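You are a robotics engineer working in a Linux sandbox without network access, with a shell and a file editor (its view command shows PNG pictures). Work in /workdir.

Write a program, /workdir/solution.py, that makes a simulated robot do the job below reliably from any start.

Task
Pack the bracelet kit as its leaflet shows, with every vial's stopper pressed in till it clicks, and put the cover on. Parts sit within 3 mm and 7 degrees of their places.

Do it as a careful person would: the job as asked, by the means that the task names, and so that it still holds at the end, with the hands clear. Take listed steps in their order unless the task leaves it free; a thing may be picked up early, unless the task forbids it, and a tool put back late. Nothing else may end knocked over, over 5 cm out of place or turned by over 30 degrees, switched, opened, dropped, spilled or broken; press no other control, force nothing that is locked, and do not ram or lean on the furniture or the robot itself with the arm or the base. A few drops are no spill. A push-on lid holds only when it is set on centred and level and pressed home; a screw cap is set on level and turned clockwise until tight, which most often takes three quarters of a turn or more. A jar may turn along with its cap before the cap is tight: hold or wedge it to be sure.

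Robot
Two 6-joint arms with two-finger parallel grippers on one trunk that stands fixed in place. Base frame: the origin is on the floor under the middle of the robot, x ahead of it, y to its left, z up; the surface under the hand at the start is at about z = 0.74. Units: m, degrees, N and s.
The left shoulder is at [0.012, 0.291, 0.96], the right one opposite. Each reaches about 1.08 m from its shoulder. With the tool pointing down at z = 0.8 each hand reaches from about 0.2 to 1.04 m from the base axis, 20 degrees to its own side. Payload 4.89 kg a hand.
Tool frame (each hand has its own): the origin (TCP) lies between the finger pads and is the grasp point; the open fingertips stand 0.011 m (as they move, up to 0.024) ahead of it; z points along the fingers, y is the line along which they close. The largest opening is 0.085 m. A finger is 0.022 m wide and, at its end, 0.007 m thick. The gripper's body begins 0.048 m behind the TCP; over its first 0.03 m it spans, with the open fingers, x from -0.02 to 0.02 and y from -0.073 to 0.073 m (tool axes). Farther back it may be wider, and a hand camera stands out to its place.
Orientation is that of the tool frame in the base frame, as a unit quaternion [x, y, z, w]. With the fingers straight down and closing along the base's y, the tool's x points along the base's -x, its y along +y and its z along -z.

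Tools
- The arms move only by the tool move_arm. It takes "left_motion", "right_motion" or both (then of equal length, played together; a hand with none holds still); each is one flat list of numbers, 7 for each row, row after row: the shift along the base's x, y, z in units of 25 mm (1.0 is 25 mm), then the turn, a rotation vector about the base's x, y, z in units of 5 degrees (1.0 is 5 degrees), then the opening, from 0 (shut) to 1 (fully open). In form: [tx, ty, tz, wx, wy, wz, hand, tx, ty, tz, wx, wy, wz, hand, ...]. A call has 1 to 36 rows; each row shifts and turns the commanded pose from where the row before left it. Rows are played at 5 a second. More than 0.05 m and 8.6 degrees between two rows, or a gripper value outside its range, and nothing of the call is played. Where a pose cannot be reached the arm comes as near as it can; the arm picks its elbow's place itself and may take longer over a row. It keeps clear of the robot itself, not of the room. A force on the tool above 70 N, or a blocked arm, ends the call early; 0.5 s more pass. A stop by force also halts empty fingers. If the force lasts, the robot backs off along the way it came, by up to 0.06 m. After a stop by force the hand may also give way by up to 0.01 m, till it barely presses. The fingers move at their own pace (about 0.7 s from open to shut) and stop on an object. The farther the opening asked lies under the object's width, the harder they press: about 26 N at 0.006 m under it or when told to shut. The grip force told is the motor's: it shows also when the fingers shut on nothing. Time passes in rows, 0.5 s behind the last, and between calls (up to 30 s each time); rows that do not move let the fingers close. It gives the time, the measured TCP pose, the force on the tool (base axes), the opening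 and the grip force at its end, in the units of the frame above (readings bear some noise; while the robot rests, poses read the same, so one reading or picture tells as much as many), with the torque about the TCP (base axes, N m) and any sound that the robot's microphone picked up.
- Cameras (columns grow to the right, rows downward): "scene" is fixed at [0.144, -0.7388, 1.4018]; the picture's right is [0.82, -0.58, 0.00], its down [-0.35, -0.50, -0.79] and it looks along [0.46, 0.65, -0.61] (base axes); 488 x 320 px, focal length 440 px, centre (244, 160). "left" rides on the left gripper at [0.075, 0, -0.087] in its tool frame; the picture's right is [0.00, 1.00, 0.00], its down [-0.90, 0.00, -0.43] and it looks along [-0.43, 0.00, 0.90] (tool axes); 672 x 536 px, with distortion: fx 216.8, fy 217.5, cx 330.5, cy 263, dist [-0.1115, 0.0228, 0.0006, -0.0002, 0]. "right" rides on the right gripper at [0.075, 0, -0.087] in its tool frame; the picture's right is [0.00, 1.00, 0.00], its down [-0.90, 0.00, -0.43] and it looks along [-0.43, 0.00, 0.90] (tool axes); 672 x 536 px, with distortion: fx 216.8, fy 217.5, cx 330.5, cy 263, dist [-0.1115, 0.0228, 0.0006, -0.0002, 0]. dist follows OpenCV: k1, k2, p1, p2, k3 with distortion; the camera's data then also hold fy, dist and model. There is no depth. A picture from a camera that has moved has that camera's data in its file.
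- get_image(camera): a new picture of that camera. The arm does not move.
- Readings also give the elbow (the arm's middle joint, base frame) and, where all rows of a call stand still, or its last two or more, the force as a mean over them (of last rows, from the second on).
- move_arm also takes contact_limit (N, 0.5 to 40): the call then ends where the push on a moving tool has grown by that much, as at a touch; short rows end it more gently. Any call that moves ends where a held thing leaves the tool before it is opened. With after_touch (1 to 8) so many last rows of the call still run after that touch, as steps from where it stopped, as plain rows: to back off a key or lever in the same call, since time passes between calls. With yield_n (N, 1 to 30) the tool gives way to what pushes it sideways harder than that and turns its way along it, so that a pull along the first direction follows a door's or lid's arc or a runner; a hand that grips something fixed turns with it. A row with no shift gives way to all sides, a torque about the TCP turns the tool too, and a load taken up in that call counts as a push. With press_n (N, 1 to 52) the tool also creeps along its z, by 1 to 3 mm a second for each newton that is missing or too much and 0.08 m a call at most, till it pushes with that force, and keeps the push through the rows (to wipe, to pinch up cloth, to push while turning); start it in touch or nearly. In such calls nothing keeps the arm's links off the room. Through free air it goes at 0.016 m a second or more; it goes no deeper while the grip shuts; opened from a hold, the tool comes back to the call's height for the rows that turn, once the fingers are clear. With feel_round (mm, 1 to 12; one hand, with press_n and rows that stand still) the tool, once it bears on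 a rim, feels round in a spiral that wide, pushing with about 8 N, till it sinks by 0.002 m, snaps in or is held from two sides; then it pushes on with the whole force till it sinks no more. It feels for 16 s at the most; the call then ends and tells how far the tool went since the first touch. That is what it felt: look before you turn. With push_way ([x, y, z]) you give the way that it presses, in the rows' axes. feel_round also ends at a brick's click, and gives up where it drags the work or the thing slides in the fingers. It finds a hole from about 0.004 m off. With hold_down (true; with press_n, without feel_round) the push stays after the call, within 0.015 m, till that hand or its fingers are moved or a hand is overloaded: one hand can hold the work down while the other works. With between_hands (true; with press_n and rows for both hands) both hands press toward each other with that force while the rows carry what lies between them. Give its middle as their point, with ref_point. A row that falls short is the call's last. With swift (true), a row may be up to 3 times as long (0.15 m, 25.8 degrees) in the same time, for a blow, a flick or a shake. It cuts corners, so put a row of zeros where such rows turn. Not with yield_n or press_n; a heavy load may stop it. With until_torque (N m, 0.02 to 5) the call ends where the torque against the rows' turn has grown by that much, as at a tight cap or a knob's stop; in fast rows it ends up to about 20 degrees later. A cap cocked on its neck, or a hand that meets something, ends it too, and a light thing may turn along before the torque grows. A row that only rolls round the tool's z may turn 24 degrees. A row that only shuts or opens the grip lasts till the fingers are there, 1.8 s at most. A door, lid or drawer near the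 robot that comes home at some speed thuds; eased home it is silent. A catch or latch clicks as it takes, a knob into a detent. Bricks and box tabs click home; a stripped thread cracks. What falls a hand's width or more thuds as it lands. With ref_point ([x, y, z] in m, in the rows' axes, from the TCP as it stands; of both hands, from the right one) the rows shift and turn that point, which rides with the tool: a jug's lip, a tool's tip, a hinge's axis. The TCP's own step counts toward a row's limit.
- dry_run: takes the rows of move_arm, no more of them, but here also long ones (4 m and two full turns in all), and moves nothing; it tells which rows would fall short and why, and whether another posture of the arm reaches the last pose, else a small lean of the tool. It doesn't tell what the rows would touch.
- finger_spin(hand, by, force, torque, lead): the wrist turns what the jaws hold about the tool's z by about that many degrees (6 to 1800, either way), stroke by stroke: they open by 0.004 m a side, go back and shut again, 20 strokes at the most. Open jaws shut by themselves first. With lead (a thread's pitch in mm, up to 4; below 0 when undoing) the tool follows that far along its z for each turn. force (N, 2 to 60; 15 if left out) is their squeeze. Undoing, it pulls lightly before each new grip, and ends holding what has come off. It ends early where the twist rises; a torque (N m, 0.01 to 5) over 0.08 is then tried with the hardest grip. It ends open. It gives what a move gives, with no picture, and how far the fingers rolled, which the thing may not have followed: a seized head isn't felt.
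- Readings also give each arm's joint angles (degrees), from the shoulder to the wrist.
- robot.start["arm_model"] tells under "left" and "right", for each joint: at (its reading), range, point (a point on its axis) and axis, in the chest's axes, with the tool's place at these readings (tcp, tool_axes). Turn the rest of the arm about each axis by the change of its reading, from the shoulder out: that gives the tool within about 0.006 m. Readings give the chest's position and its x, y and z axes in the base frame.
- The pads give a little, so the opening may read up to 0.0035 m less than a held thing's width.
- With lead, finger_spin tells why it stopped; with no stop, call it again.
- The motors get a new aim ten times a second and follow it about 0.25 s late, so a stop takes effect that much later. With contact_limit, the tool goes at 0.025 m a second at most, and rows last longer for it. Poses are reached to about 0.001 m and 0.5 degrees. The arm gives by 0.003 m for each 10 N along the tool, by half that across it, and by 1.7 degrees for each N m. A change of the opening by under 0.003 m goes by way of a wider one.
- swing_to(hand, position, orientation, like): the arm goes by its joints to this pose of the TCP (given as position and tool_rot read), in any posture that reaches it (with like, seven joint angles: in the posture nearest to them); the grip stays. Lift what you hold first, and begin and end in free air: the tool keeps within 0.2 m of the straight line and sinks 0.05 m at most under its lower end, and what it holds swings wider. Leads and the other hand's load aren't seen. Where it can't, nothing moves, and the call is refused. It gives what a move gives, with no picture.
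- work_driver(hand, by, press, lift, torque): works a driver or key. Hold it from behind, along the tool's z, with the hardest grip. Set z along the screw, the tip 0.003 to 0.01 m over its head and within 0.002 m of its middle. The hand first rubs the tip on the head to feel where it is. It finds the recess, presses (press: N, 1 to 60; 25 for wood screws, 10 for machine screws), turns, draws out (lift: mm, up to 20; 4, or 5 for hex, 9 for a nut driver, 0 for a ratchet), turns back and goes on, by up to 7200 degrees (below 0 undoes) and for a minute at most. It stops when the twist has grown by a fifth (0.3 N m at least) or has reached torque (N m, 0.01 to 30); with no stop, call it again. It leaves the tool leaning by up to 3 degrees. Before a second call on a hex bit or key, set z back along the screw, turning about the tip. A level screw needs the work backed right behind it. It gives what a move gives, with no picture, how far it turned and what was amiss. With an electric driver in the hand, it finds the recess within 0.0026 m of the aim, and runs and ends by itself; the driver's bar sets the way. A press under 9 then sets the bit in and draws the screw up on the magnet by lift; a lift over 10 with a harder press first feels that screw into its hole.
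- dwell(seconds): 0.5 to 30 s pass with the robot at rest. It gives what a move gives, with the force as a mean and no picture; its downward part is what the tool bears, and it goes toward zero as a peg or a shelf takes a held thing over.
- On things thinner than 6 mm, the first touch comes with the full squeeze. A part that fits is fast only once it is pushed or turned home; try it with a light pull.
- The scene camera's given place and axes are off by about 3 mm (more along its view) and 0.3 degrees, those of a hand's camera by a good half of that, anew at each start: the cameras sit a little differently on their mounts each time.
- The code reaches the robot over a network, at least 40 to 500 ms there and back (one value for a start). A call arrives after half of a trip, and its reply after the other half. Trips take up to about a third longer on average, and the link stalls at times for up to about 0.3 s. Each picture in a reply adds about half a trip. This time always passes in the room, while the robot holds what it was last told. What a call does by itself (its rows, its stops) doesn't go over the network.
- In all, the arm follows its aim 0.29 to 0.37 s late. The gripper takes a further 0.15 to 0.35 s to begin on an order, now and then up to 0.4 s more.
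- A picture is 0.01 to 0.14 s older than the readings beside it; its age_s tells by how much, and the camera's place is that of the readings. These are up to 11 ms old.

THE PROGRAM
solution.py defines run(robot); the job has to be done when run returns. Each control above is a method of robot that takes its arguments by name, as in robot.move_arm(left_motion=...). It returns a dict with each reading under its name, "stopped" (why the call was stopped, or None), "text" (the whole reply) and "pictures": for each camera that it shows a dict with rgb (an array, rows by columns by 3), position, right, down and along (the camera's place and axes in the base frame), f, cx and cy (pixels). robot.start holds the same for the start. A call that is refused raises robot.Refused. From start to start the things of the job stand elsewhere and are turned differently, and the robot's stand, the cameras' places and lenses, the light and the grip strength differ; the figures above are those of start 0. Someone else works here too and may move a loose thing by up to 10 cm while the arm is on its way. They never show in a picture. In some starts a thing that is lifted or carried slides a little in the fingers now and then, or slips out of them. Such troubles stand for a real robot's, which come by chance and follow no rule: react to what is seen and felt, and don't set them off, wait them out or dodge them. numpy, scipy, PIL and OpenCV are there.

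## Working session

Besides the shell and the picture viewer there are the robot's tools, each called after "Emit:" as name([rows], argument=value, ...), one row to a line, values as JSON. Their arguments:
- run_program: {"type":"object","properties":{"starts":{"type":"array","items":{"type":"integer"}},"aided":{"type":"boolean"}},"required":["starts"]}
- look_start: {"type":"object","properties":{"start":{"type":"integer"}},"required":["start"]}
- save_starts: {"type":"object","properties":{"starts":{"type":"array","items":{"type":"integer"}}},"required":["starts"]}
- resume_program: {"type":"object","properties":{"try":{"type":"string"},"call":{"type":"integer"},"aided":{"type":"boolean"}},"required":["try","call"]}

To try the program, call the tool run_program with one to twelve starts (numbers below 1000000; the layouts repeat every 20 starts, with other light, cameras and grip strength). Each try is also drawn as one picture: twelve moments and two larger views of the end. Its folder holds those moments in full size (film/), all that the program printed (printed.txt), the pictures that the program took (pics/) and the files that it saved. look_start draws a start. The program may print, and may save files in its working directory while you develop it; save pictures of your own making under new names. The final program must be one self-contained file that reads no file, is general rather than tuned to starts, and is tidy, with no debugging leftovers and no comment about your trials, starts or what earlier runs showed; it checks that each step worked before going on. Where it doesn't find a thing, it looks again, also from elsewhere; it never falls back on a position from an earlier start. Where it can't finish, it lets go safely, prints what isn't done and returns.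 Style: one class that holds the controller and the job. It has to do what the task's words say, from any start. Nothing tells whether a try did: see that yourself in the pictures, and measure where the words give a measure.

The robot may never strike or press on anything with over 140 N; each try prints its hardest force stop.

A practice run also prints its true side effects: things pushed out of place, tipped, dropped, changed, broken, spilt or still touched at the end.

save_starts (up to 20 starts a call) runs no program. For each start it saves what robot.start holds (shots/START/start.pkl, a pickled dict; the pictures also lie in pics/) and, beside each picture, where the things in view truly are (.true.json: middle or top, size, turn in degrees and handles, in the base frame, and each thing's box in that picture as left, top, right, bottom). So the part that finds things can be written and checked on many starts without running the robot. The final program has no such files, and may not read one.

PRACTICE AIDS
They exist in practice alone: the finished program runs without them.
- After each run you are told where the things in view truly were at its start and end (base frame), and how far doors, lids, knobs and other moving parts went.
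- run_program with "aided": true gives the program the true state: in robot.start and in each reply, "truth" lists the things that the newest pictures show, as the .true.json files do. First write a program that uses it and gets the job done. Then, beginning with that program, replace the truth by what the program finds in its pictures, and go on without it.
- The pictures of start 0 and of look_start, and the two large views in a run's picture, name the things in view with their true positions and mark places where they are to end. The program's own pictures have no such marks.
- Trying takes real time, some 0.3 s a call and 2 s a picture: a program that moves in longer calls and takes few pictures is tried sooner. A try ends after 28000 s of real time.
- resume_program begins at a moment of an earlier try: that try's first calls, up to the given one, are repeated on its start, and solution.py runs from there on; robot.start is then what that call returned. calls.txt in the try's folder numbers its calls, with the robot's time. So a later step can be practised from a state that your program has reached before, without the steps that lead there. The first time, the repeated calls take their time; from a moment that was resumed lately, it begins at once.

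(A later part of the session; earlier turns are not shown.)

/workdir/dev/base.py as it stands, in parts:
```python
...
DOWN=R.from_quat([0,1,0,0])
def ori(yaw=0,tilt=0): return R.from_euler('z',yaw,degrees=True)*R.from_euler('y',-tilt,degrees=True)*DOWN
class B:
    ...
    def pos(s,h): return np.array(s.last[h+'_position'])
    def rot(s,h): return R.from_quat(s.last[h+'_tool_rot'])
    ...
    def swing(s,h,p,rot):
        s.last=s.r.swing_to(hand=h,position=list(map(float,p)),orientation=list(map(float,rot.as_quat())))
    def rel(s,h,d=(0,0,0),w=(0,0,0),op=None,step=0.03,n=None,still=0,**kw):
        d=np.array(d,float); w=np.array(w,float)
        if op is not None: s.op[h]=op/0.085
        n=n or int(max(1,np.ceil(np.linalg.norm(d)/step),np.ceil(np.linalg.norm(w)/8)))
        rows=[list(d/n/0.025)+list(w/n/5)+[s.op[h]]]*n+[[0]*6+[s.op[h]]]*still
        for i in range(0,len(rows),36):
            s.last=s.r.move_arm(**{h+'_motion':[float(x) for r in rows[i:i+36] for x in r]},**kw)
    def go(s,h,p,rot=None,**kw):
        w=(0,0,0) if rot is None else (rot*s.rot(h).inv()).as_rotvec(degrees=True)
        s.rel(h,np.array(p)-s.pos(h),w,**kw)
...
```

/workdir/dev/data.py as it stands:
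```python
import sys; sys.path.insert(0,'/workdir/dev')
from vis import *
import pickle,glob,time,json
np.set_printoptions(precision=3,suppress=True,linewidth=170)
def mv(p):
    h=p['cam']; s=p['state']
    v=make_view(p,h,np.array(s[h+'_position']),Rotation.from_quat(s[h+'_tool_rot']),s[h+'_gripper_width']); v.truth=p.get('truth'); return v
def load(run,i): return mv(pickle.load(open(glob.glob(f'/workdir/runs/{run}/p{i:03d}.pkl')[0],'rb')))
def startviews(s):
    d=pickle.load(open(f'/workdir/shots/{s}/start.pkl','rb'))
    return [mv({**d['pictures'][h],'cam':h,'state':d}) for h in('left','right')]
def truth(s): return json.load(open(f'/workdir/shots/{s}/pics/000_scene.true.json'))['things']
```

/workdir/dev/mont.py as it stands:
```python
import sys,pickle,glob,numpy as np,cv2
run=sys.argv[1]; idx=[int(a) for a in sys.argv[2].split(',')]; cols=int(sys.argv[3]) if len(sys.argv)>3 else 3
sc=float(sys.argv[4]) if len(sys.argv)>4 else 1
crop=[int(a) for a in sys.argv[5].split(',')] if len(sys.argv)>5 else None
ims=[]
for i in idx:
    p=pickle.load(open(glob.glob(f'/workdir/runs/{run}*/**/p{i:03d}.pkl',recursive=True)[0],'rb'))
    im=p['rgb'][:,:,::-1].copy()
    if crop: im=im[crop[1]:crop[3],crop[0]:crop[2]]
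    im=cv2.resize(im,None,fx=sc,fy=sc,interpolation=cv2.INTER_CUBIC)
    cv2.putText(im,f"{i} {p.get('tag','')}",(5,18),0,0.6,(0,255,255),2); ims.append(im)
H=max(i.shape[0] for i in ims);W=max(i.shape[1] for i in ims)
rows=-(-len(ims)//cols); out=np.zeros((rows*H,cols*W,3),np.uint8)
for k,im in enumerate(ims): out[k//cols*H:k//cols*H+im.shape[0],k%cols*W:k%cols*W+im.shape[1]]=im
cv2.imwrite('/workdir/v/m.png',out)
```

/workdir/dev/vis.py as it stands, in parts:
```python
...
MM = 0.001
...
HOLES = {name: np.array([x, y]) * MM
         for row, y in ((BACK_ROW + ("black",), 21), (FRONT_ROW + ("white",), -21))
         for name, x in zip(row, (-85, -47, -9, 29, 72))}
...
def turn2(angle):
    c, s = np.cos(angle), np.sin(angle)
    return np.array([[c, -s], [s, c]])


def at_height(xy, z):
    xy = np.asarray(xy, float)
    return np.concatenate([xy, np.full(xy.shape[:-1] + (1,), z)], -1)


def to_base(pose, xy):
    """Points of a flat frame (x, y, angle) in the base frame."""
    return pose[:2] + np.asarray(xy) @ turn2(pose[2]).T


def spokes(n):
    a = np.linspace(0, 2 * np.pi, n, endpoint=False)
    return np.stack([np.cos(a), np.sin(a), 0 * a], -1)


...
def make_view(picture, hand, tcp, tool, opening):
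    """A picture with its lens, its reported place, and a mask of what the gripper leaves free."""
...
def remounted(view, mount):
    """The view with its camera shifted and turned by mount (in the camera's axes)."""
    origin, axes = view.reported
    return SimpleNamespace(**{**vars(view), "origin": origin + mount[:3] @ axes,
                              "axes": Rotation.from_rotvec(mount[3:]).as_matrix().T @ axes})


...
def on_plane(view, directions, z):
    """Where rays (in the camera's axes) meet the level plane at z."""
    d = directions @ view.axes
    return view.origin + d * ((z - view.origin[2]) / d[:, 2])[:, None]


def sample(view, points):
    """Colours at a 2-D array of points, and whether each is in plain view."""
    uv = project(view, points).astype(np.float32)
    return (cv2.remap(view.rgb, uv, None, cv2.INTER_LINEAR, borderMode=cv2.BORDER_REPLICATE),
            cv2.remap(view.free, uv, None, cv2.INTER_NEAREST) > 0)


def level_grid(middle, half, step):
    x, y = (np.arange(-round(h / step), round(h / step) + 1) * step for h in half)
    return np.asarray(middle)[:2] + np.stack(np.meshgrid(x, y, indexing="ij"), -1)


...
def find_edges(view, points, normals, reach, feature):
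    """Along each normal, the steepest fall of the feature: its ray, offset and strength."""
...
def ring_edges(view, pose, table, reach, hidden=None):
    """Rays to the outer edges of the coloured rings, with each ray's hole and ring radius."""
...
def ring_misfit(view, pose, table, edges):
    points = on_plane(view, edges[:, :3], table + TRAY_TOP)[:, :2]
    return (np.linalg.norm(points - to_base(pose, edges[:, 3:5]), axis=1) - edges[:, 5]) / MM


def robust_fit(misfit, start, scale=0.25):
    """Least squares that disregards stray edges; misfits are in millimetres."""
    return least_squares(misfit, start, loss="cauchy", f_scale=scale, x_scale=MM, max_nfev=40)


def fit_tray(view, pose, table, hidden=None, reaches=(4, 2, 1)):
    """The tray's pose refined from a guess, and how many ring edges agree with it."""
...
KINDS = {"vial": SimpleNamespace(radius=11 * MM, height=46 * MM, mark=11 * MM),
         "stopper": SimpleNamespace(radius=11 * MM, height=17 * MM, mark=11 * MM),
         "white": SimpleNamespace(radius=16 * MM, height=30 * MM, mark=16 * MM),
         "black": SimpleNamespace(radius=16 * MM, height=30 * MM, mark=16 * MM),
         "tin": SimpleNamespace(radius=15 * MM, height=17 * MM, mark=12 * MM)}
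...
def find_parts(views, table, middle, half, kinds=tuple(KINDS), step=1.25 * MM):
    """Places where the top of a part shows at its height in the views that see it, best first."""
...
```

View /workdir/v/m.png

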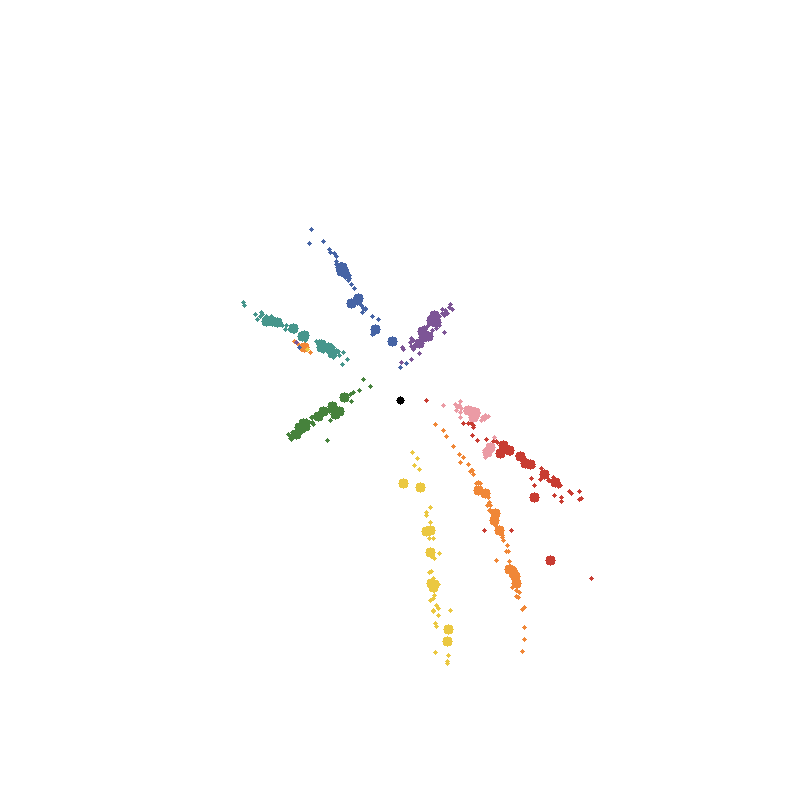

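```bash
cd /workdir/dev; cat > t4.py <<'EOF'
from data import *
M=pickle.load(open('mounts.pkl','rb'))
rows=[]
for s,n in [(9,'red'),(9,'pink'),(9,'blue'),(9,'yellow'),(6,'red'),(6,'orange'),(6,'pink'),(3,'pink'),(5,'red'),(1,'orange'),(0,'orange')]:
    V=[remounted(load(f'005_start{s}',i),M[s,'left' if i<8 else 'right']) for i in (0,1,2,3,8,9,10,11)]
    c=[t for t in truth(s) if n in t['name']][0]['centre']
    g=level_grid(c,(0.035,0.035),0.0007); r=[]
    for v in V:
        a,b=sample(v,at_height(g,0.786)); a[~b]*=0.3; r.append(a)
    rows.append(np.hstack(r))
cv2.imwrite('/workdir/v/m.png',np.vstack(rows)[:,:,::-1].astype(np.uint8))
EOF
python3 t4.py
```

```text
(no output)
```

View /workdir/v/m.png

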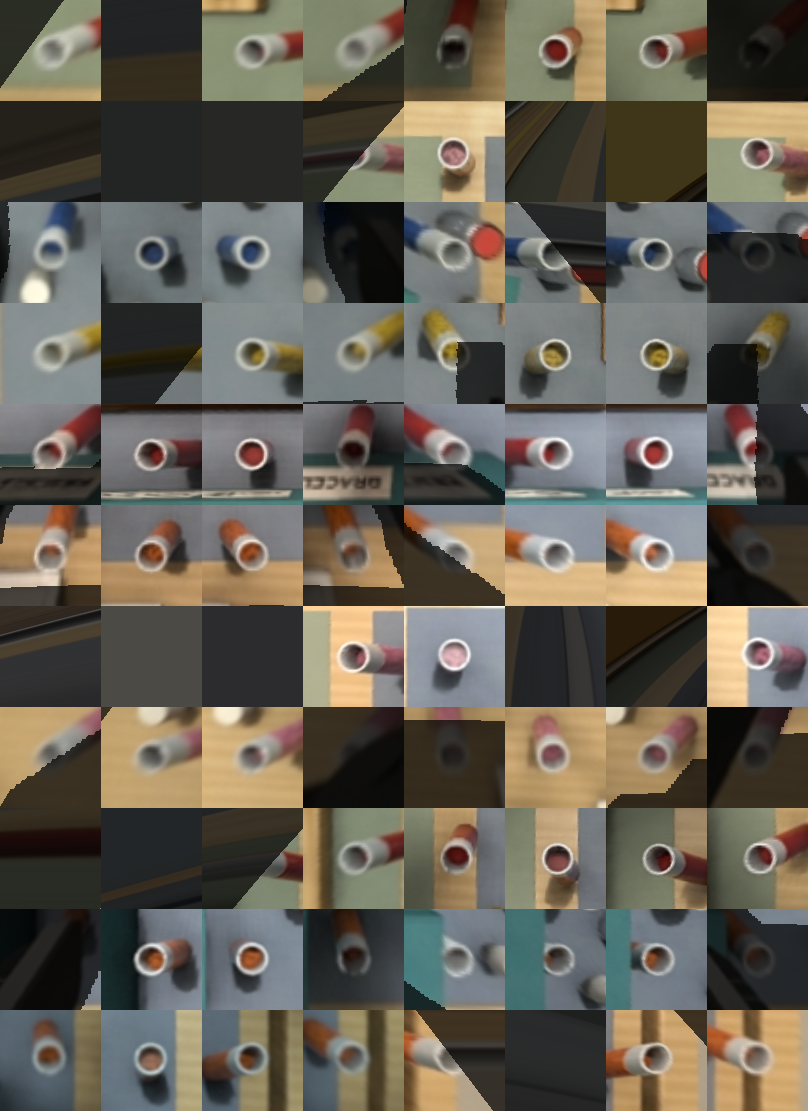

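```bash
cd /workdir; cat > dev/e3.py <<'EOF'
def run(robot):
    b=B(robot); h='right'; L={}
    b.go('left',(0.5,0.5,1.05))
    b.swing(h,(0.52,-0.07,0.87),ori(0)); b.rel(h,still=2)
    def scan(name,n,d=(0,0,0),w=(0,0,0)):
        L[name]=[]
        for i in range(n):
            b.rel(h,d,w,still=1); L[name].append(np.r_[b.pos(h),(b.rot(h)*DOWN.inv()).as_rotvec(degrees=True),b.last[h+'_joint angles']])
    scan('x+',30,(0.00015,0,0)); scan('x-',30,(-0.00015,0,0))
    scan('y+',30,(0,0.00015,0)); scan('y-',30,(0,-0.00015,0))
    scan('z-',30,(0,0,-0.0005)); scan('z+',30,(0,0,0.0005))
    scan('wy+',20,w=(0,0.1,0)); scan('wy-',20,w=(0,-0.1,0))
    scan('wz+',20,w=(0,0,0.1)); scan('wz-',20,w=(0,0,-0.1))
    pickle.dump(L,open('L.pkl','wb'))
EOF
cat dev/base.py dev/e3.py > solution.py
```

```text
(no output)
```

Emit:
run_program(starts=[0])

```text
start 0: the program ran to its end; ended at 286 s after 263 calls; force stops 0; side effects: none; picture: runs/006_start0/film.png
truly, at the start (base frame, m): kit tray middle [0.523, -0.07, 0.75], turned -89.0 degrees; red bead vial middle [0.369, -0.052, 0.763], turned -140.0 degrees; orange bead vial middle [0.552, 0.197, 0.763], turned -167.0 degrees; yellow bead vial middle [0.376, -0.179, 0.763], turned -153.0 degrees; green bead vial middle [0.604, 0.082, 0.763], turned 67.0 degrees; teal bead vial middle [0.596, 0.148, 0.763], turned -73.0 degrees; blue bead vial middle [0.584, -0.315, 0.763], turned -36.0 degrees; purple bead vial middle [0.438, -0.075, 0.763], turned -121.0 degrees; pink bead vial middle [0.506, -0.275, 0.763], turned 16.0 degrees; black elastic reel middle [0.7, -0.25, 0.755], turned 8.0 degrees; white elastic reel middle [0.404, 0.212, 0.755], turned 29.0 degrees; clasp tin middle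 [0.668, 0.198, 0.748], turned 27.0 degrees; kit cover middle [0.691, -0.081, 0.783], turned -88.0 degrees; vial stopper middle [0.532, 0.139, 0.748], turned -62.0 degrees; vial stopper middle [0.433, 0.019, 0.748], turned -146.0 degrees; vial stopper middle [0.37, 0.099, 0.748], turned 121.0 degrees
truly, at the end (base frame, m): kit tray middle [0.523, -0.07, 0.75], turned -89.0 degrees; red bead vial middle [0.369, -0.052, 0.763], turned -140.0 degrees; orange bead vial middle [0.552, 0.197, 0.763], turned -167.0 degrees; yellow bead vial middle [0.376, -0.179, 0.763], turned -153.0 degrees; green bead vial middle [0.604, 0.082, 0.763], turned 67.0 degrees; teal bead vial middle [0.596, 0.148, 0.763], turned -73.0 degrees; blue bead vial middle [0.584, -0.315, 0.763], turned -36.0 degrees; purple bead vial middle [0.438, -0.075, 0.763], turned -121.0 degrees; pink bead vial middle [0.506, -0.275, 0.763], turned 16.0 degrees; black elastic reel middle [0.7, -0.25, 0.755], turned 8.0 degrees; white elastic reel middle [0.404, 0.212, 0.755], turned 29.0 degrees; clasp tin middle [0.668, 0.198, 0.748], turned 27.0 degrees; kit cover middle [0.691, -0.081, 0.783], turned -88.0 degrees; vial stopper middle [0.532, 0.139, 0.748], turned -62.0 degrees; vial stopper middle [0.433, 0.019, 0.748], turned -146.0 degrees; vial stopper middle [0.37, 0.099, 0.748], turned 121.0 degrees
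```

```bash
cd /workdir; python3 -c "
import pickle,numpy as np,cv2
L=pickle.load(open('runs/006_start0/L.pkl','rb'))
A=np.concatenate(list(L.values())); A[:,:3]=(A[:,:3]-[.52,-.07,.87])*1000
A[120:150,2]+=np.arange(1,31)*.5; A[150:180,2]+=15-np.arange(1,31)*.5
im=np.full((900,1350,3),255,np.uint8)
for k,(y0,sc) in enumerate([(200,35),(330,35),(420,35),(530,50),(680,50),(830,50)]):
    cv2.line(im,(0,y0),(1350,y0),(200,200,200)); cv2.line(im,(0,y0-sc),(1350,y0-sc),(230,230,230))
    cv2.polylines(im,[np.int32(np.c_[np.arange(len(A))*5+20,y0-A[:,k]*sc])],False,[(0,0,255),(0,150,0),(255,0,0)][k%3],2)
i=0
for k,v in L.items(): cv2.putText(im,k,(i*5+25,20),0,.6,(0,0,0)); cv2.line(im,(i*5+20,0),(i*5+20,900),(200,200,200)); i+=len(v)
cv2.imwrite('v/m.png',im)
"
```

```text
(no output)
```

View /workdir/v/m.png

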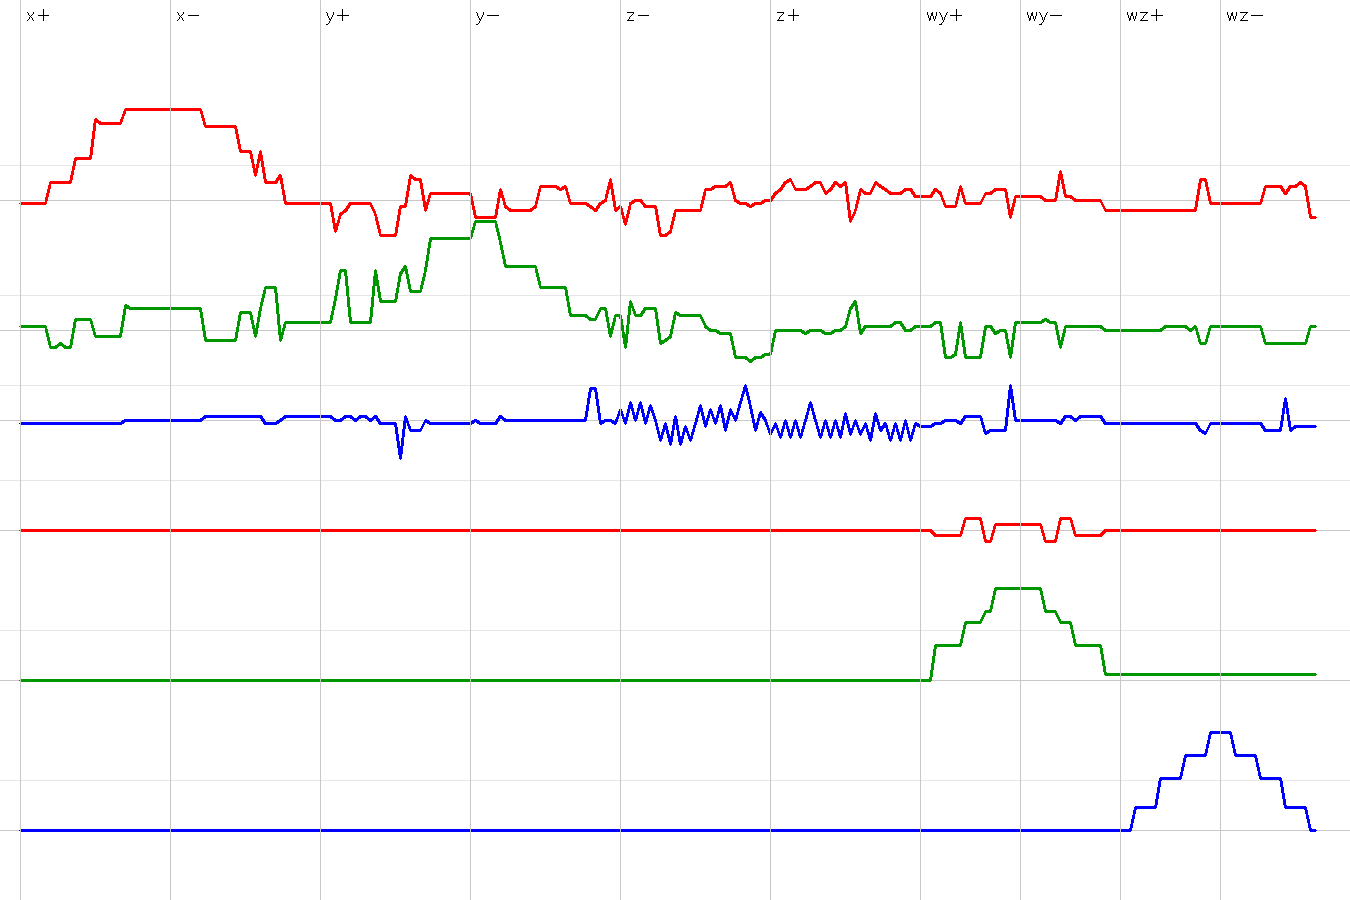

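```bash
cd /workdir
cat >> dev/vis.py <<'EOF'


def fit_top(view, kind, xy, z, reaches=(2.5, 1.2)):
    """The middle of a part's top, refined from a guess, and the share of its outline seen."""
    out = spokes(48)
    radius = KINDS[kind].mark
    share, xy = 0.0, np.asarray(xy, float)
    for reach in reaches:
        middle = at_height(xy, z)
        if kind == "black":
            def feature(rgb):
                change = np.linalg.norm(np.gradient(gaussian_filter1d(rgb, 2, axis=1), axis=1), axis=-1)
                return -np.cumsum(change, axis=1) / 200
        elif kind == "tin":
            def feature(rgb):
                return (rgb[..., 0] - rgb[..., 1]) / 100
        else:
            def feature(rgb):
                return rgb.min(-1) / 200
        directions, _, strength = find_edges(view, middle + out * radius, out, reach * MM, feature)
        good = strength > 0.015
        if good.sum() < 8:
            return xy, 0.0, radius
        points = on_plane(view, directions[good], z)[:, :2]
        fit = robust_fit(lambda p: np.r_[np.linalg.norm(points - p[:2], axis=1) - p[2],
                                         p[2] - radius] / MM, np.r_[xy, radius], reach / 6)
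        xy, share = fit.x[:2], (np.abs(fit.fun[:-1]) < 0.35).sum() / len(out)
    return xy, share, fit.x[2]


def fit_mount(views, pose, table):
    """The camera's mounting error and the tray's pose that make several views agree."""
    mount = np.zeros(6)
    poses = [fit_tray(view, pose, table, reaches=(5, 2.5))[0] for view in views]
    for reach in (1.5, 1):
        edges = [ring_edges(remounted(v, mount), p, table, reach * MM) for v, p in zip(views, poses)]

        def misfit(x):
            return np.concatenate([ring_misfit(remounted(v, x[3:]), x[:3], table, e)
                                   for v, e in zip(views, edges)] + [x[3:6] / 0.003, x[6:] / 0.005])

        fit = robust_fit(misfit, robust_fit(misfit, np.r_[pose, mount], 1.0).x, 0.4)
        pose, mount, poses = fit.x[:3], fit.x[3:], [fit.x[:3]] * len(views)
    return pose, mount, np.median(np.abs(fit.fun))
EOF
cat > dev/xb.py <<'EOF'


import pickle
np.set_printoptions(precision=2,suppress=True,linewidth=170)
DOWN=Rotation.from_quat([0,1,0,0])
def ori(yaw=0,tilt=0): return Rotation.from_euler('z',yaw,degrees=True)*Rotation.from_euler('y',-tilt,degrees=True)*DOWN
class X:
    def __init__(s,robot):
        s.r=robot; s.last=robot.start; s.n=0; H=('left','right')
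        s.op={h:s.last[h+'_gripper_width'] if s.last[h+'_gripper_force']<5 else 0 for h in H}; s.aim={h:s.pos(h) for h in H}; s.ar={h:s.rot(h) for h in H}; s.mount={h:np.zeros(6) for h in H}
    def pos(s,h): return np.array(s.last[h+'_position'])
    def rot(s,h): return Rotation.from_quat(s.last[h+'_tool_rot'])
    def show(s,h,tag=''):
        r=s.last
        extra=[l[:150] for l in r['text'].split('\n') if not l.startswith(('left','right','chest','t:'))]
        print(tag,'t',r['t'],(s.pos(h)*1000),'F',r[h+'_force'],'M',r[h+'_moment'],'w',r[h+'_gripper_width'],r[h+'_gripper_force'],extra)
    def go(s,h,p=None,rot=None,op=None,step=0.035,still=0,d=None,**kw):
        a=s.aim[h]; p=a+d if d is not None else a if p is None else np.array(p,float); rot=s.ar[h] if rot is None else rot
        if op is not None: s.op[h]=op
        w=(rot*s.ar[h].inv()).as_rotvec(degrees=True)
        n=int(max(1,np.ceil(np.linalg.norm(p-a)/step),np.ceil(np.linalg.norm(w)/8)))
        path=np.round(np.linspace(0,1,n+1)[:,None]*(p-a),4); o=min(1,s.op[h]/0.085)
        rows=[list(x/0.025)+list(w/n/5)+[o] for x in np.diff(path,axis=0)]+[[0]*6+[o]]*still
        for i in range(0,len(rows),36):
            s.last=s.r.move_arm(**{h+'_motion':[float(x) for r in rows[i:i+36] for x in r]},**kw)
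            if s.last['stopped']: break
        s.aim[h]=a+path[-1]; s.ar[h]=rot
        if 'press_n' in kw: s.aim[h]=s.pos(h)
        elif s.last['stopped'] and np.linalg.norm(p-a)>0:
            u=(p-a)/np.linalg.norm(p-a); s.aim[h]=a+u*(u@(s.pos(h)-a))
    def settle(s,h,xy):
        for i in range(6):
            e=xy-s.pos(h)[:2]
            if np.linalg.norm(e)<0.0003: break
            s.go(h,d=np.r_[e*0.7,0],still=1)
        print('   settle',i,e*1000)
    def pic(s,c,tag=''):
        p=dict(s.r.get_image(camera=c)['pictures'][c]); p['tag']=tag; p['cam']=c; p['mount']=s.mount[c]
        p['state']={k:v for k,v in s.last.items() if k not in('pictures','text')}
        pickle.dump(p,open(f'p{s.n:03d}.pkl','wb')); s.n+=1
        return remounted(make_view(p,c,s.pos(c),s.rot(c),s.last[c+'_gripper_width']),s.mount[c])
    def calib(s,h,T):
        V=[]
        for yaw,lat in ((80,0.0),(0,0.05),(0,-0.05),(-80,0.0)):
            off=0.05 if yaw==0 else 0.03
            s.go(h,np.r_[T[:2]+turn2(np.radians(yaw))@[off,lat],0.875],ori(yaw),step=0.045,still=2); V.append(s.pic(h,'cal'))
        T,s.mount[h],e=fit_mount(V,T,0.74); print('cal',T*[1000,1000,57.3],s.mount[h]*1000,e); return T
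    def pick(s,h,kind,xy,depth,yaw=0):
        K=KINDS[kind]; top=0.74+K.height
        s.go(h,np.r_[s.aim[h][:2],0.9]); s.go(h,np.r_[xy,0.9],ori(yaw),op=2*K.radius+0.014); s.go(h,np.r_[xy,top+0.06],still=2)
        v=s.pic(h,'hover '+kind); F=find_parts([v],0.74,xy,(0.12,0.12),kinds=(kind,)); F=[f for f in F if f.score>0.42]; F.sort(key=lambda f:np.linalg.norm(f.xy-xy))
        q,sh,r=fit_top(v,kind,F[0].xy,top); print(kind,'hover',F[0].score,q*1000,sh,r*1000)
        s.go(h,np.r_[q,top+0.06]); s.go(h,np.r_[q,top+0.027]); s.go(h,np.r_[q,top+0.024-depth],step=0.005,contact_limit=4); s.settle(h,q); s.show(h,'pre')
        v=s.pic(h,'pre'); q2,sh,r=fit_top(v,kind,q,top); print('   pre',q2*1000,sh,r*1000)
        s.go(h,op=0); s.show(h,'grip'); dz=top-s.pos(h)[2]
        for tag in ('grip','lift'):
            v=s.pic(h,tag); q2,sh,r=fit_top(v,kind,s.pos(h)[:2],s.pos(h)[2]+dz); print('   ',tag,(q2-s.pos(h)[:2])*1000,sh,r*1000)
            if tag=='grip': s.go(h,np.r_[q,0.9],still=1); s.show(h,'lift')
        return dz
    def held(s,h,kind,dz):
        v=s.pic(h,'held'); q,sh,r=fit_top(v,kind,s.pos(h)[:2],s.pos(h)[2]+dz); print('    held',(q-s.pos(h)[:2])*1000,sh,r*1000); return v,q-s.pos(h)[:2]
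    def side(s,h):
        s.go(h,(0.45,-0.02,0.95),ori(0))
        s.go('left',(0.45,0.25,0.98),ori(-90,0)); s.go('left',(0.45,0.16,0.98),ori(-90,90)); s.go('left',(0.45,0.07,0.975),still=1); s.pic('left','side')
        s.go(h,rot=ori(90),still=1); s.pic('left','side')
        s.go('left',(0.45,0.2,0.98));s.go('left',(0.45,0.3,1.0),ori(-90,0)); s.go('left',(0.45,0.5,1.05),ori(0)); s.go(h,rot=ori(0))
EOF
cat > dev/e4.py <<'EOF'
def run(robot):
    b=X(robot); h='right'
    b.go('left',(0.45,0.5,1.05))
    b.go(h,(0.55,-0.1,0.98))
    T=b.calib(h,np.array([0.523,-0.07,np.radians(-89)]))
    dz=b.pick(h,'vial',np.array([0.438,-0.075]),0.016)
    b.side(h)
    hole=to_base(T,HOLES['purple'])
    b.go(h,np.r_[hole,0.9]); b.go(h,np.r_[hole,0.76+0.046-dz+0.008],still=2)
    v,off=b.held(h,'vial',dz); T,n=fit_tray(v,T,0.74); print(T*[1000,1000,57.3],n); hole=to_base(T,HOLES['purple'])
    b.go(h,np.r_[hole-off,0.76+0.046-dz+0.002]); b.settle(h,hole-off); b.show(h,'above')
    b.go(h,d=(0,0,-0.025),step=0.003,contact_limit=4); b.show(h,'in'); print('vial foot',b.pos(h)[2]+dz-0.046); vt=b.pos(h)[2]+dz
    b.go(h,op=0.028,still=3); b.go(h,d=(0,0,0.06),still=1); v=b.pic(h,'placed'); print(fit_top(v,'vial',hole,vt),hole,fit_tray(v,T,0.74))
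    dz=b.pick(h,'stopper',np.array([0.447,-0.113]),0.009)
    b.side(h)
    b.go(h,np.r_[hole,0.9]); b.go(h,np.r_[hole,vt+0.017-dz+0.04],still=2)
    v,off=b.held(h,'stopper',dz); q,sh,r=fit_top(v,'vial',hole,vt); print('vial',q*1000,sh,r)
    b.go(h,np.r_[q-off,vt+0.017-dz+0.002]); b.settle(h,q-off); b.show(h,'above'); b.pic(h,'above')
    for i in range(14):
        b.go(h,d=(0,0,-0.001),still=3); b.show(h,'push %.1f'%((b.pos(h)[2]+dz-0.017-vt)*1000))
        if b.last[h+'_force'][2]>30: break
    b.pic(h,'pushed')
    b.go(h,op=0.028,still=3); b.go(h,d=(0,0,0.06),still=1); v=b.pic(h,'placed')
    b.go(h,op=0); b.go(h,np.r_[q,vt+0.024+0.022]); b.go(h,d=(0,0,-0.02),step=0.003,contact_limit=4); b.show(h,'top %.4f'%(b.pos(h)[2]-0.024))
    b.go(h,still=10,press_n=30); b.show(h,'press'); b.go(h,d=(0,0,0.02)); b.go(h,d=(0,0,-0.03),step=0.003,contact_limit=4); b.show(h,'top %.4f'%(b.pos(h)[2]-0.024))
    b.go(h,d=(0,0,0.05))
EOF
cat dev/vis.py dev/xb.py dev/e4.py > solution.py; cd dev; python3 -c "
from data import *
M=pickle.load(open('mounts.pkl','rb'));s=0
V=[remounted(load(f'005_start{s}',i),M[s,'left' if i<8 else 'right']) for i in (0,1,2,3,8,9,10,11)]
print([f.xy for f in find_parts(V,0.74,M[s,'tray'][:2],(0.3,0.45),kinds=('stopper',)) if f.score>.5])"
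```

```text
[array([0.53 , 0.138]), array([ 0.45 , -0.292]), array([ 0.553, -0.229]), array([0.432, 0.018]), array([ 0.435, -0.123]), array([0.369, 0.098]), array([0.428, 0.113]), array([ 0.638, -0.293])]
```

```bash
cd /workdir; sed -i 's/\[0.447,-0.113\]/[0.435,-0.123]/' dev/e4.py; cat dev/vis.py dev/xb.py dev/e4.py > solution.py
```

```text
(no output)
```

Emit:
run_program(starts=[0])

```text
start 0: the program ran to its end; ended at 162 s after 118 calls; force stops 0; side effects: none; picture: runs/007_start0/film.png
truly, at the start (base frame, m): kit tray middle [0.523, -0.07, 0.75], turned -89.0 degrees; red bead vial middle [0.369, -0.052, 0.763], turned -140.0 degrees; orange bead vial middle [0.552, 0.197, 0.763], turned -167.0 degrees; yellow bead vial middle [0.376, -0.179, 0.763], turned -153.0 degrees; green bead vial middle [0.604, 0.082, 0.763], turned 67.0 degrees; teal bead vial middle [0.596, 0.148, 0.763], turned -73.0 degrees; blue bead vial middle [0.584, -0.315, 0.763], turned -36.0 degrees; purple bead vial middle [0.438, -0.075, 0.763], turned -121.0 degrees; pink bead vial middle [0.506, -0.275, 0.763], turned 16.0 degrees; black elastic reel middle [0.7, -0.25, 0.755], turned 8.0 degrees; white elastic reel middle [0.404, 0.212, 0.755], turned 29.0 degrees; clasp tin middle [0.668, 0.198, 0.748], turned 27.0 degrees; kit cover middle [0.691, -0.081, 0.783], turned -88.0 degrees; vial stopper middle [0.532, 0.139, 0.748], turned -62.0 degrees; vial stopper middle [0.433, 0.019, 0.748], turned -146.0 degrees; vial stopper middle [0.37, 0.099, 0.748], turned 121.0 degrees
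truly, at the end (base frame, m): kit tray middle [0.524, -0.069, 0.75], turned -89.0 degrees; red bead vial middle [0.369, -0.052, 0.763], turned -140.0 degrees; orange bead vial middle [0.552, 0.197, 0.763], turned -167.0 degrees; yellow bead vial middle [0.376, -0.179, 0.763], turned -153.0 degrees; green bead vial middle [0.604, 0.082, 0.763], turned 67.0 degrees; teal bead vial middle [0.596, 0.148, 0.763], turned -73.0 degrees; blue bead vial middle [0.584, -0.315, 0.763], turned -36.0 degrees; purple bead vial middle [0.504, -0.06, 0.768], turned -121.0 degrees; pink bead vial middle [0.506, -0.275, 0.763], turned 16.0 degrees; black elastic reel middle [0.7, -0.25, 0.755], turned 8.0 degrees; white elastic reel middle [0.404, 0.212, 0.755], turned 29.0 degrees; clasp tin middle [0.668, 0.198, 0.748], turned 27.0 degrees; kit cover middle [0.691, -0.081, 0.783], turned -88.0 degrees; vial stopper middle [0.532, 0.139, 0.748], turned -62.0 degrees; vial stopper middle [0.433, 0.019, 0.748], turned -146.0 degrees; vial stopper middle [0.37, 0.099, 0.748], turned 121.0 degrees
47539486685
grip t 91.1 [ 435.1 -122.9  771.5] F [0.5, -0.2, -0.2] M [0.04, 0.03, 0.02] w 0.0217 25.9 []
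    grip [0.04 0.09] 0.4166666666666667 10.915841464827174
lift t 92.9 [ 433.9 -123.2  900.9] F [-0.1, 0.3, 0.7] M [0.0, -0.01, -0.02] w 0.0217 25.8 []
    lift [-0.25  0.31] 0.4166666666666667 10.893989880420957
    held [-0.    0.11] 0.3333333333333333 11.111309532387578
vial [501.01 -60.86] 0.7708333333333334 0.011193380011931924
   settle 5 [0.71 0.43]
above t 126.9 [501.  -60.4 825.1] F [1.0, -1.0, -0.1] M [-0.01, -0.02, -0.03] w 0.0217 25.9 []
push 1.7 t 128.5 [500.9 -60.3 824.4] F [1.4, -0.1, -0.1] M [-0.05, 0.0, -0.02] w 0.0217 25.3 []
push 0.5 t 130.0 [500.3 -61.2 823.2] F [-0.7, 0.3, -0.3] M [-0.03, 0.01, -0.01] w 0.0217 25.5 []
push -1.7 t 131.4 [500.8 -60.5 821. ] F [-0.2, 0.5, 0.3] M [0.0, 0.05, 0.0] w 0.0217 25.8 []
push -1.6 t 132.9 [500.8 -60.5 821.1] F [0.4, -0.6, -0.6] M [0.02, 0.02, 0.02] w 0.0217 25.6 []
push -3.6 t 134.4 [500.8 -60.6 819.1] F [0.0, 0.5, -1.1] M [0.01, 0.02, 0.0] w 0.0217 25.7 []
push -4.6 t 135.9 [501.  -60.5 818.1] F [0.2, -0.7, -0.2] M [-0.01, -0.02, -0.01] w 0.0217 25.4 []
push -5.6 t 137.3 [501.  -60.5 817.1] F [0.1, -0.9, 0.4] M [0.05, 0.02, 0.04] w 0.0217 25.6 []
push -6.3 t 138.8 [501.6 -60.9 816.4] F [-0.5, -0.3, 1.8] M [0.02, 0.01, 0.0] w 0.0217 25.7 []
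push -6.4 t 140.3 [501.6 -60.9 816.3] F [0.0, 0.8, 2.0] M [-0.02, 0.01, 0.0] w 0.0217 25.5 []
push -7.3 t 141.7 [501.3 -61.1 815.4] F [-0.7, -1.0, 3.0] M [-0.06, 0.04, 0.01] w 0.0217 25.7 ['heard: snap']
push -7.4 t 143.2 [500.9 -60.8 815.3] F [0.2, -1.0, 4.7] M [-0.07, -0.02, 0.0] w 0.0217 25.7 []
push -7.2 t 144.7 [501.9 -60.3 815.5] F [-2.2, -1.5, 7.6] M [-0.14, 0.08, -0.01] w 0.0217 25.7 []
push -7.3 t 146.1 [501.9 -60.3 815.4] F [-2.3, -1.7, 9.5] M [-0.09, 0.06, 0.0] w 0.0217 26.2 []
push -7.3 t 147.6 [502.  -60.3 815.4] F [-1.3, -1.3, 10.2] M [-0.06, 0.06, -0.03] w 0.0217 25.0 []
top 0.8010 t 155.4 [500.9 -60.9 825. ] F [0.9, 0.0, 0.4] M [-0.01, 0.03, -0.03] w 0.0 16.2 ["stopped in row 6 (right hand): the force on the tool changed by as much as was asked; the commanded pose now lies on the row's line, as far along as t"]
press t 158.3 [501.6 -60.7 824.2] F [-5.2, -2.1, 28.8] M [-0.07, 0.18, -0.01] w 0.0 16.1 []
top 0.8007 t 160.7 [500.  -60.6 824.7] F [-0.1, 0.0, 0.3] M [0.03, 0.0, -0.01] w 0.0 15.9 ["stopped in row 5 (right hand): the force on the tool changed by as much as was asked; the commanded pose now lies on the row's line, as far along as t"]
```

```bash
cd /workdir; head -24 runs/007_start0/printed.txt | cut -c1-260
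```

```text
cal [521.71 -69.33 -88.68] [ 0.07 -1.23 -0.79 -0.39  3.49 -4.08] 0.2989277809074967
vial hover 0.6804079003075754 [436.65 -74.45] 0.8541666666666666 11.096559480643862
   settle 5 [-0.45 -0.05]
pre t 33.5 [437.2 -74.4 793.7] F [1.3, 0.9, -0.1] M [0.0, -0.01, 0.01] w 0.036 0.0 []
   pre [436.59 -74.41] 0.7083333333333334 11.061625831873968
grip t 35.1 [437.1 -74.3 793.7] F [-0.6, 0.3, 0.5] M [0.02, 0.0, 0.02] w 0.0219 26.1 []
    grip [-1.2   0.21] 0.3333333333333333 10.714408820412482
lift t 36.9 [435.3 -75.3 898.9] F [0.3, -0.5, -0.1] M [0.0, 0.04, 0.03] w 0.0219 25.9 []
    lift [-0.71  0.18] 0.20833333333333334 10.647090634394713
    held [-0.62  0.07] 0.25 11.361523931763967
[522.08 -69.35 -88.77] 136
   settle 5 [-0.89 -0.38]
above t 70.7 [502.  -61.1 815.1] F [0.1, -0.5, 0.4] M [-0.02, 0.0, -0.01] w 0.0219 25.4 []
in t 72.9 [501.1 -61.1 798.9] F [0.3, 0.5, -0.1] M [-0.03, 0.01, 0.0] w 0.0219 26.5 ["stopped in row 8 (right hand): the force on the tool changed by as much as was asked; the commanded pose now lies on the row's line, as far along as t"]
vial foot 0.7452000000000001
(array([ 0.5 , -0.06]), np.float64(0.7291666666666666), np.float64(0.011125001374270353)) [ 0.5  -0.06] (array([ 0.52, -0.07, -1.55]), 174)
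stopper hover 0.6045371003701419 [ 434.91 -122.43] 0.9375 10.798605853756124
   settle 5 [-0.09 -0.93]
pre t 89.7 [ 435.2 -123.   771.6] F [0.4, -0.3, 0.6] M [-0.01, 0.04, -0.01] w 0.0357 0.1 []
   pre [ 435.02 -122.7 ] 0.8333333333333334 10.839847539486685
grip t 91.1 [ 435.1 -122.9  771.5] F [0.5, -0.2, -0.2] M [0.04, 0.03, 0.02] w 0.0217 25.9 []
    grip [0.04 0.09] 0.4166666666666667 10.915841464827174
lift t 92.9 [ 433.9 -123.2  900.9] F [-0.1, 0.3, 0.7] M [0.0, -0.01, -0.02] w 0.0217 25.8 []
    lift [-0.25  0.31] 0.4166666666666667 10.893989880420957
```

```bash
cd /workdir; python3 dev/mont.py 007 8,9,16,17 2 3 220,130,440,400; cp v/m.png v/m1.png;  python3 dev/mont.py 007 5,6,10,13,14,18,19,20 4 3 255,200,405,380
```

```text
(no output)
```

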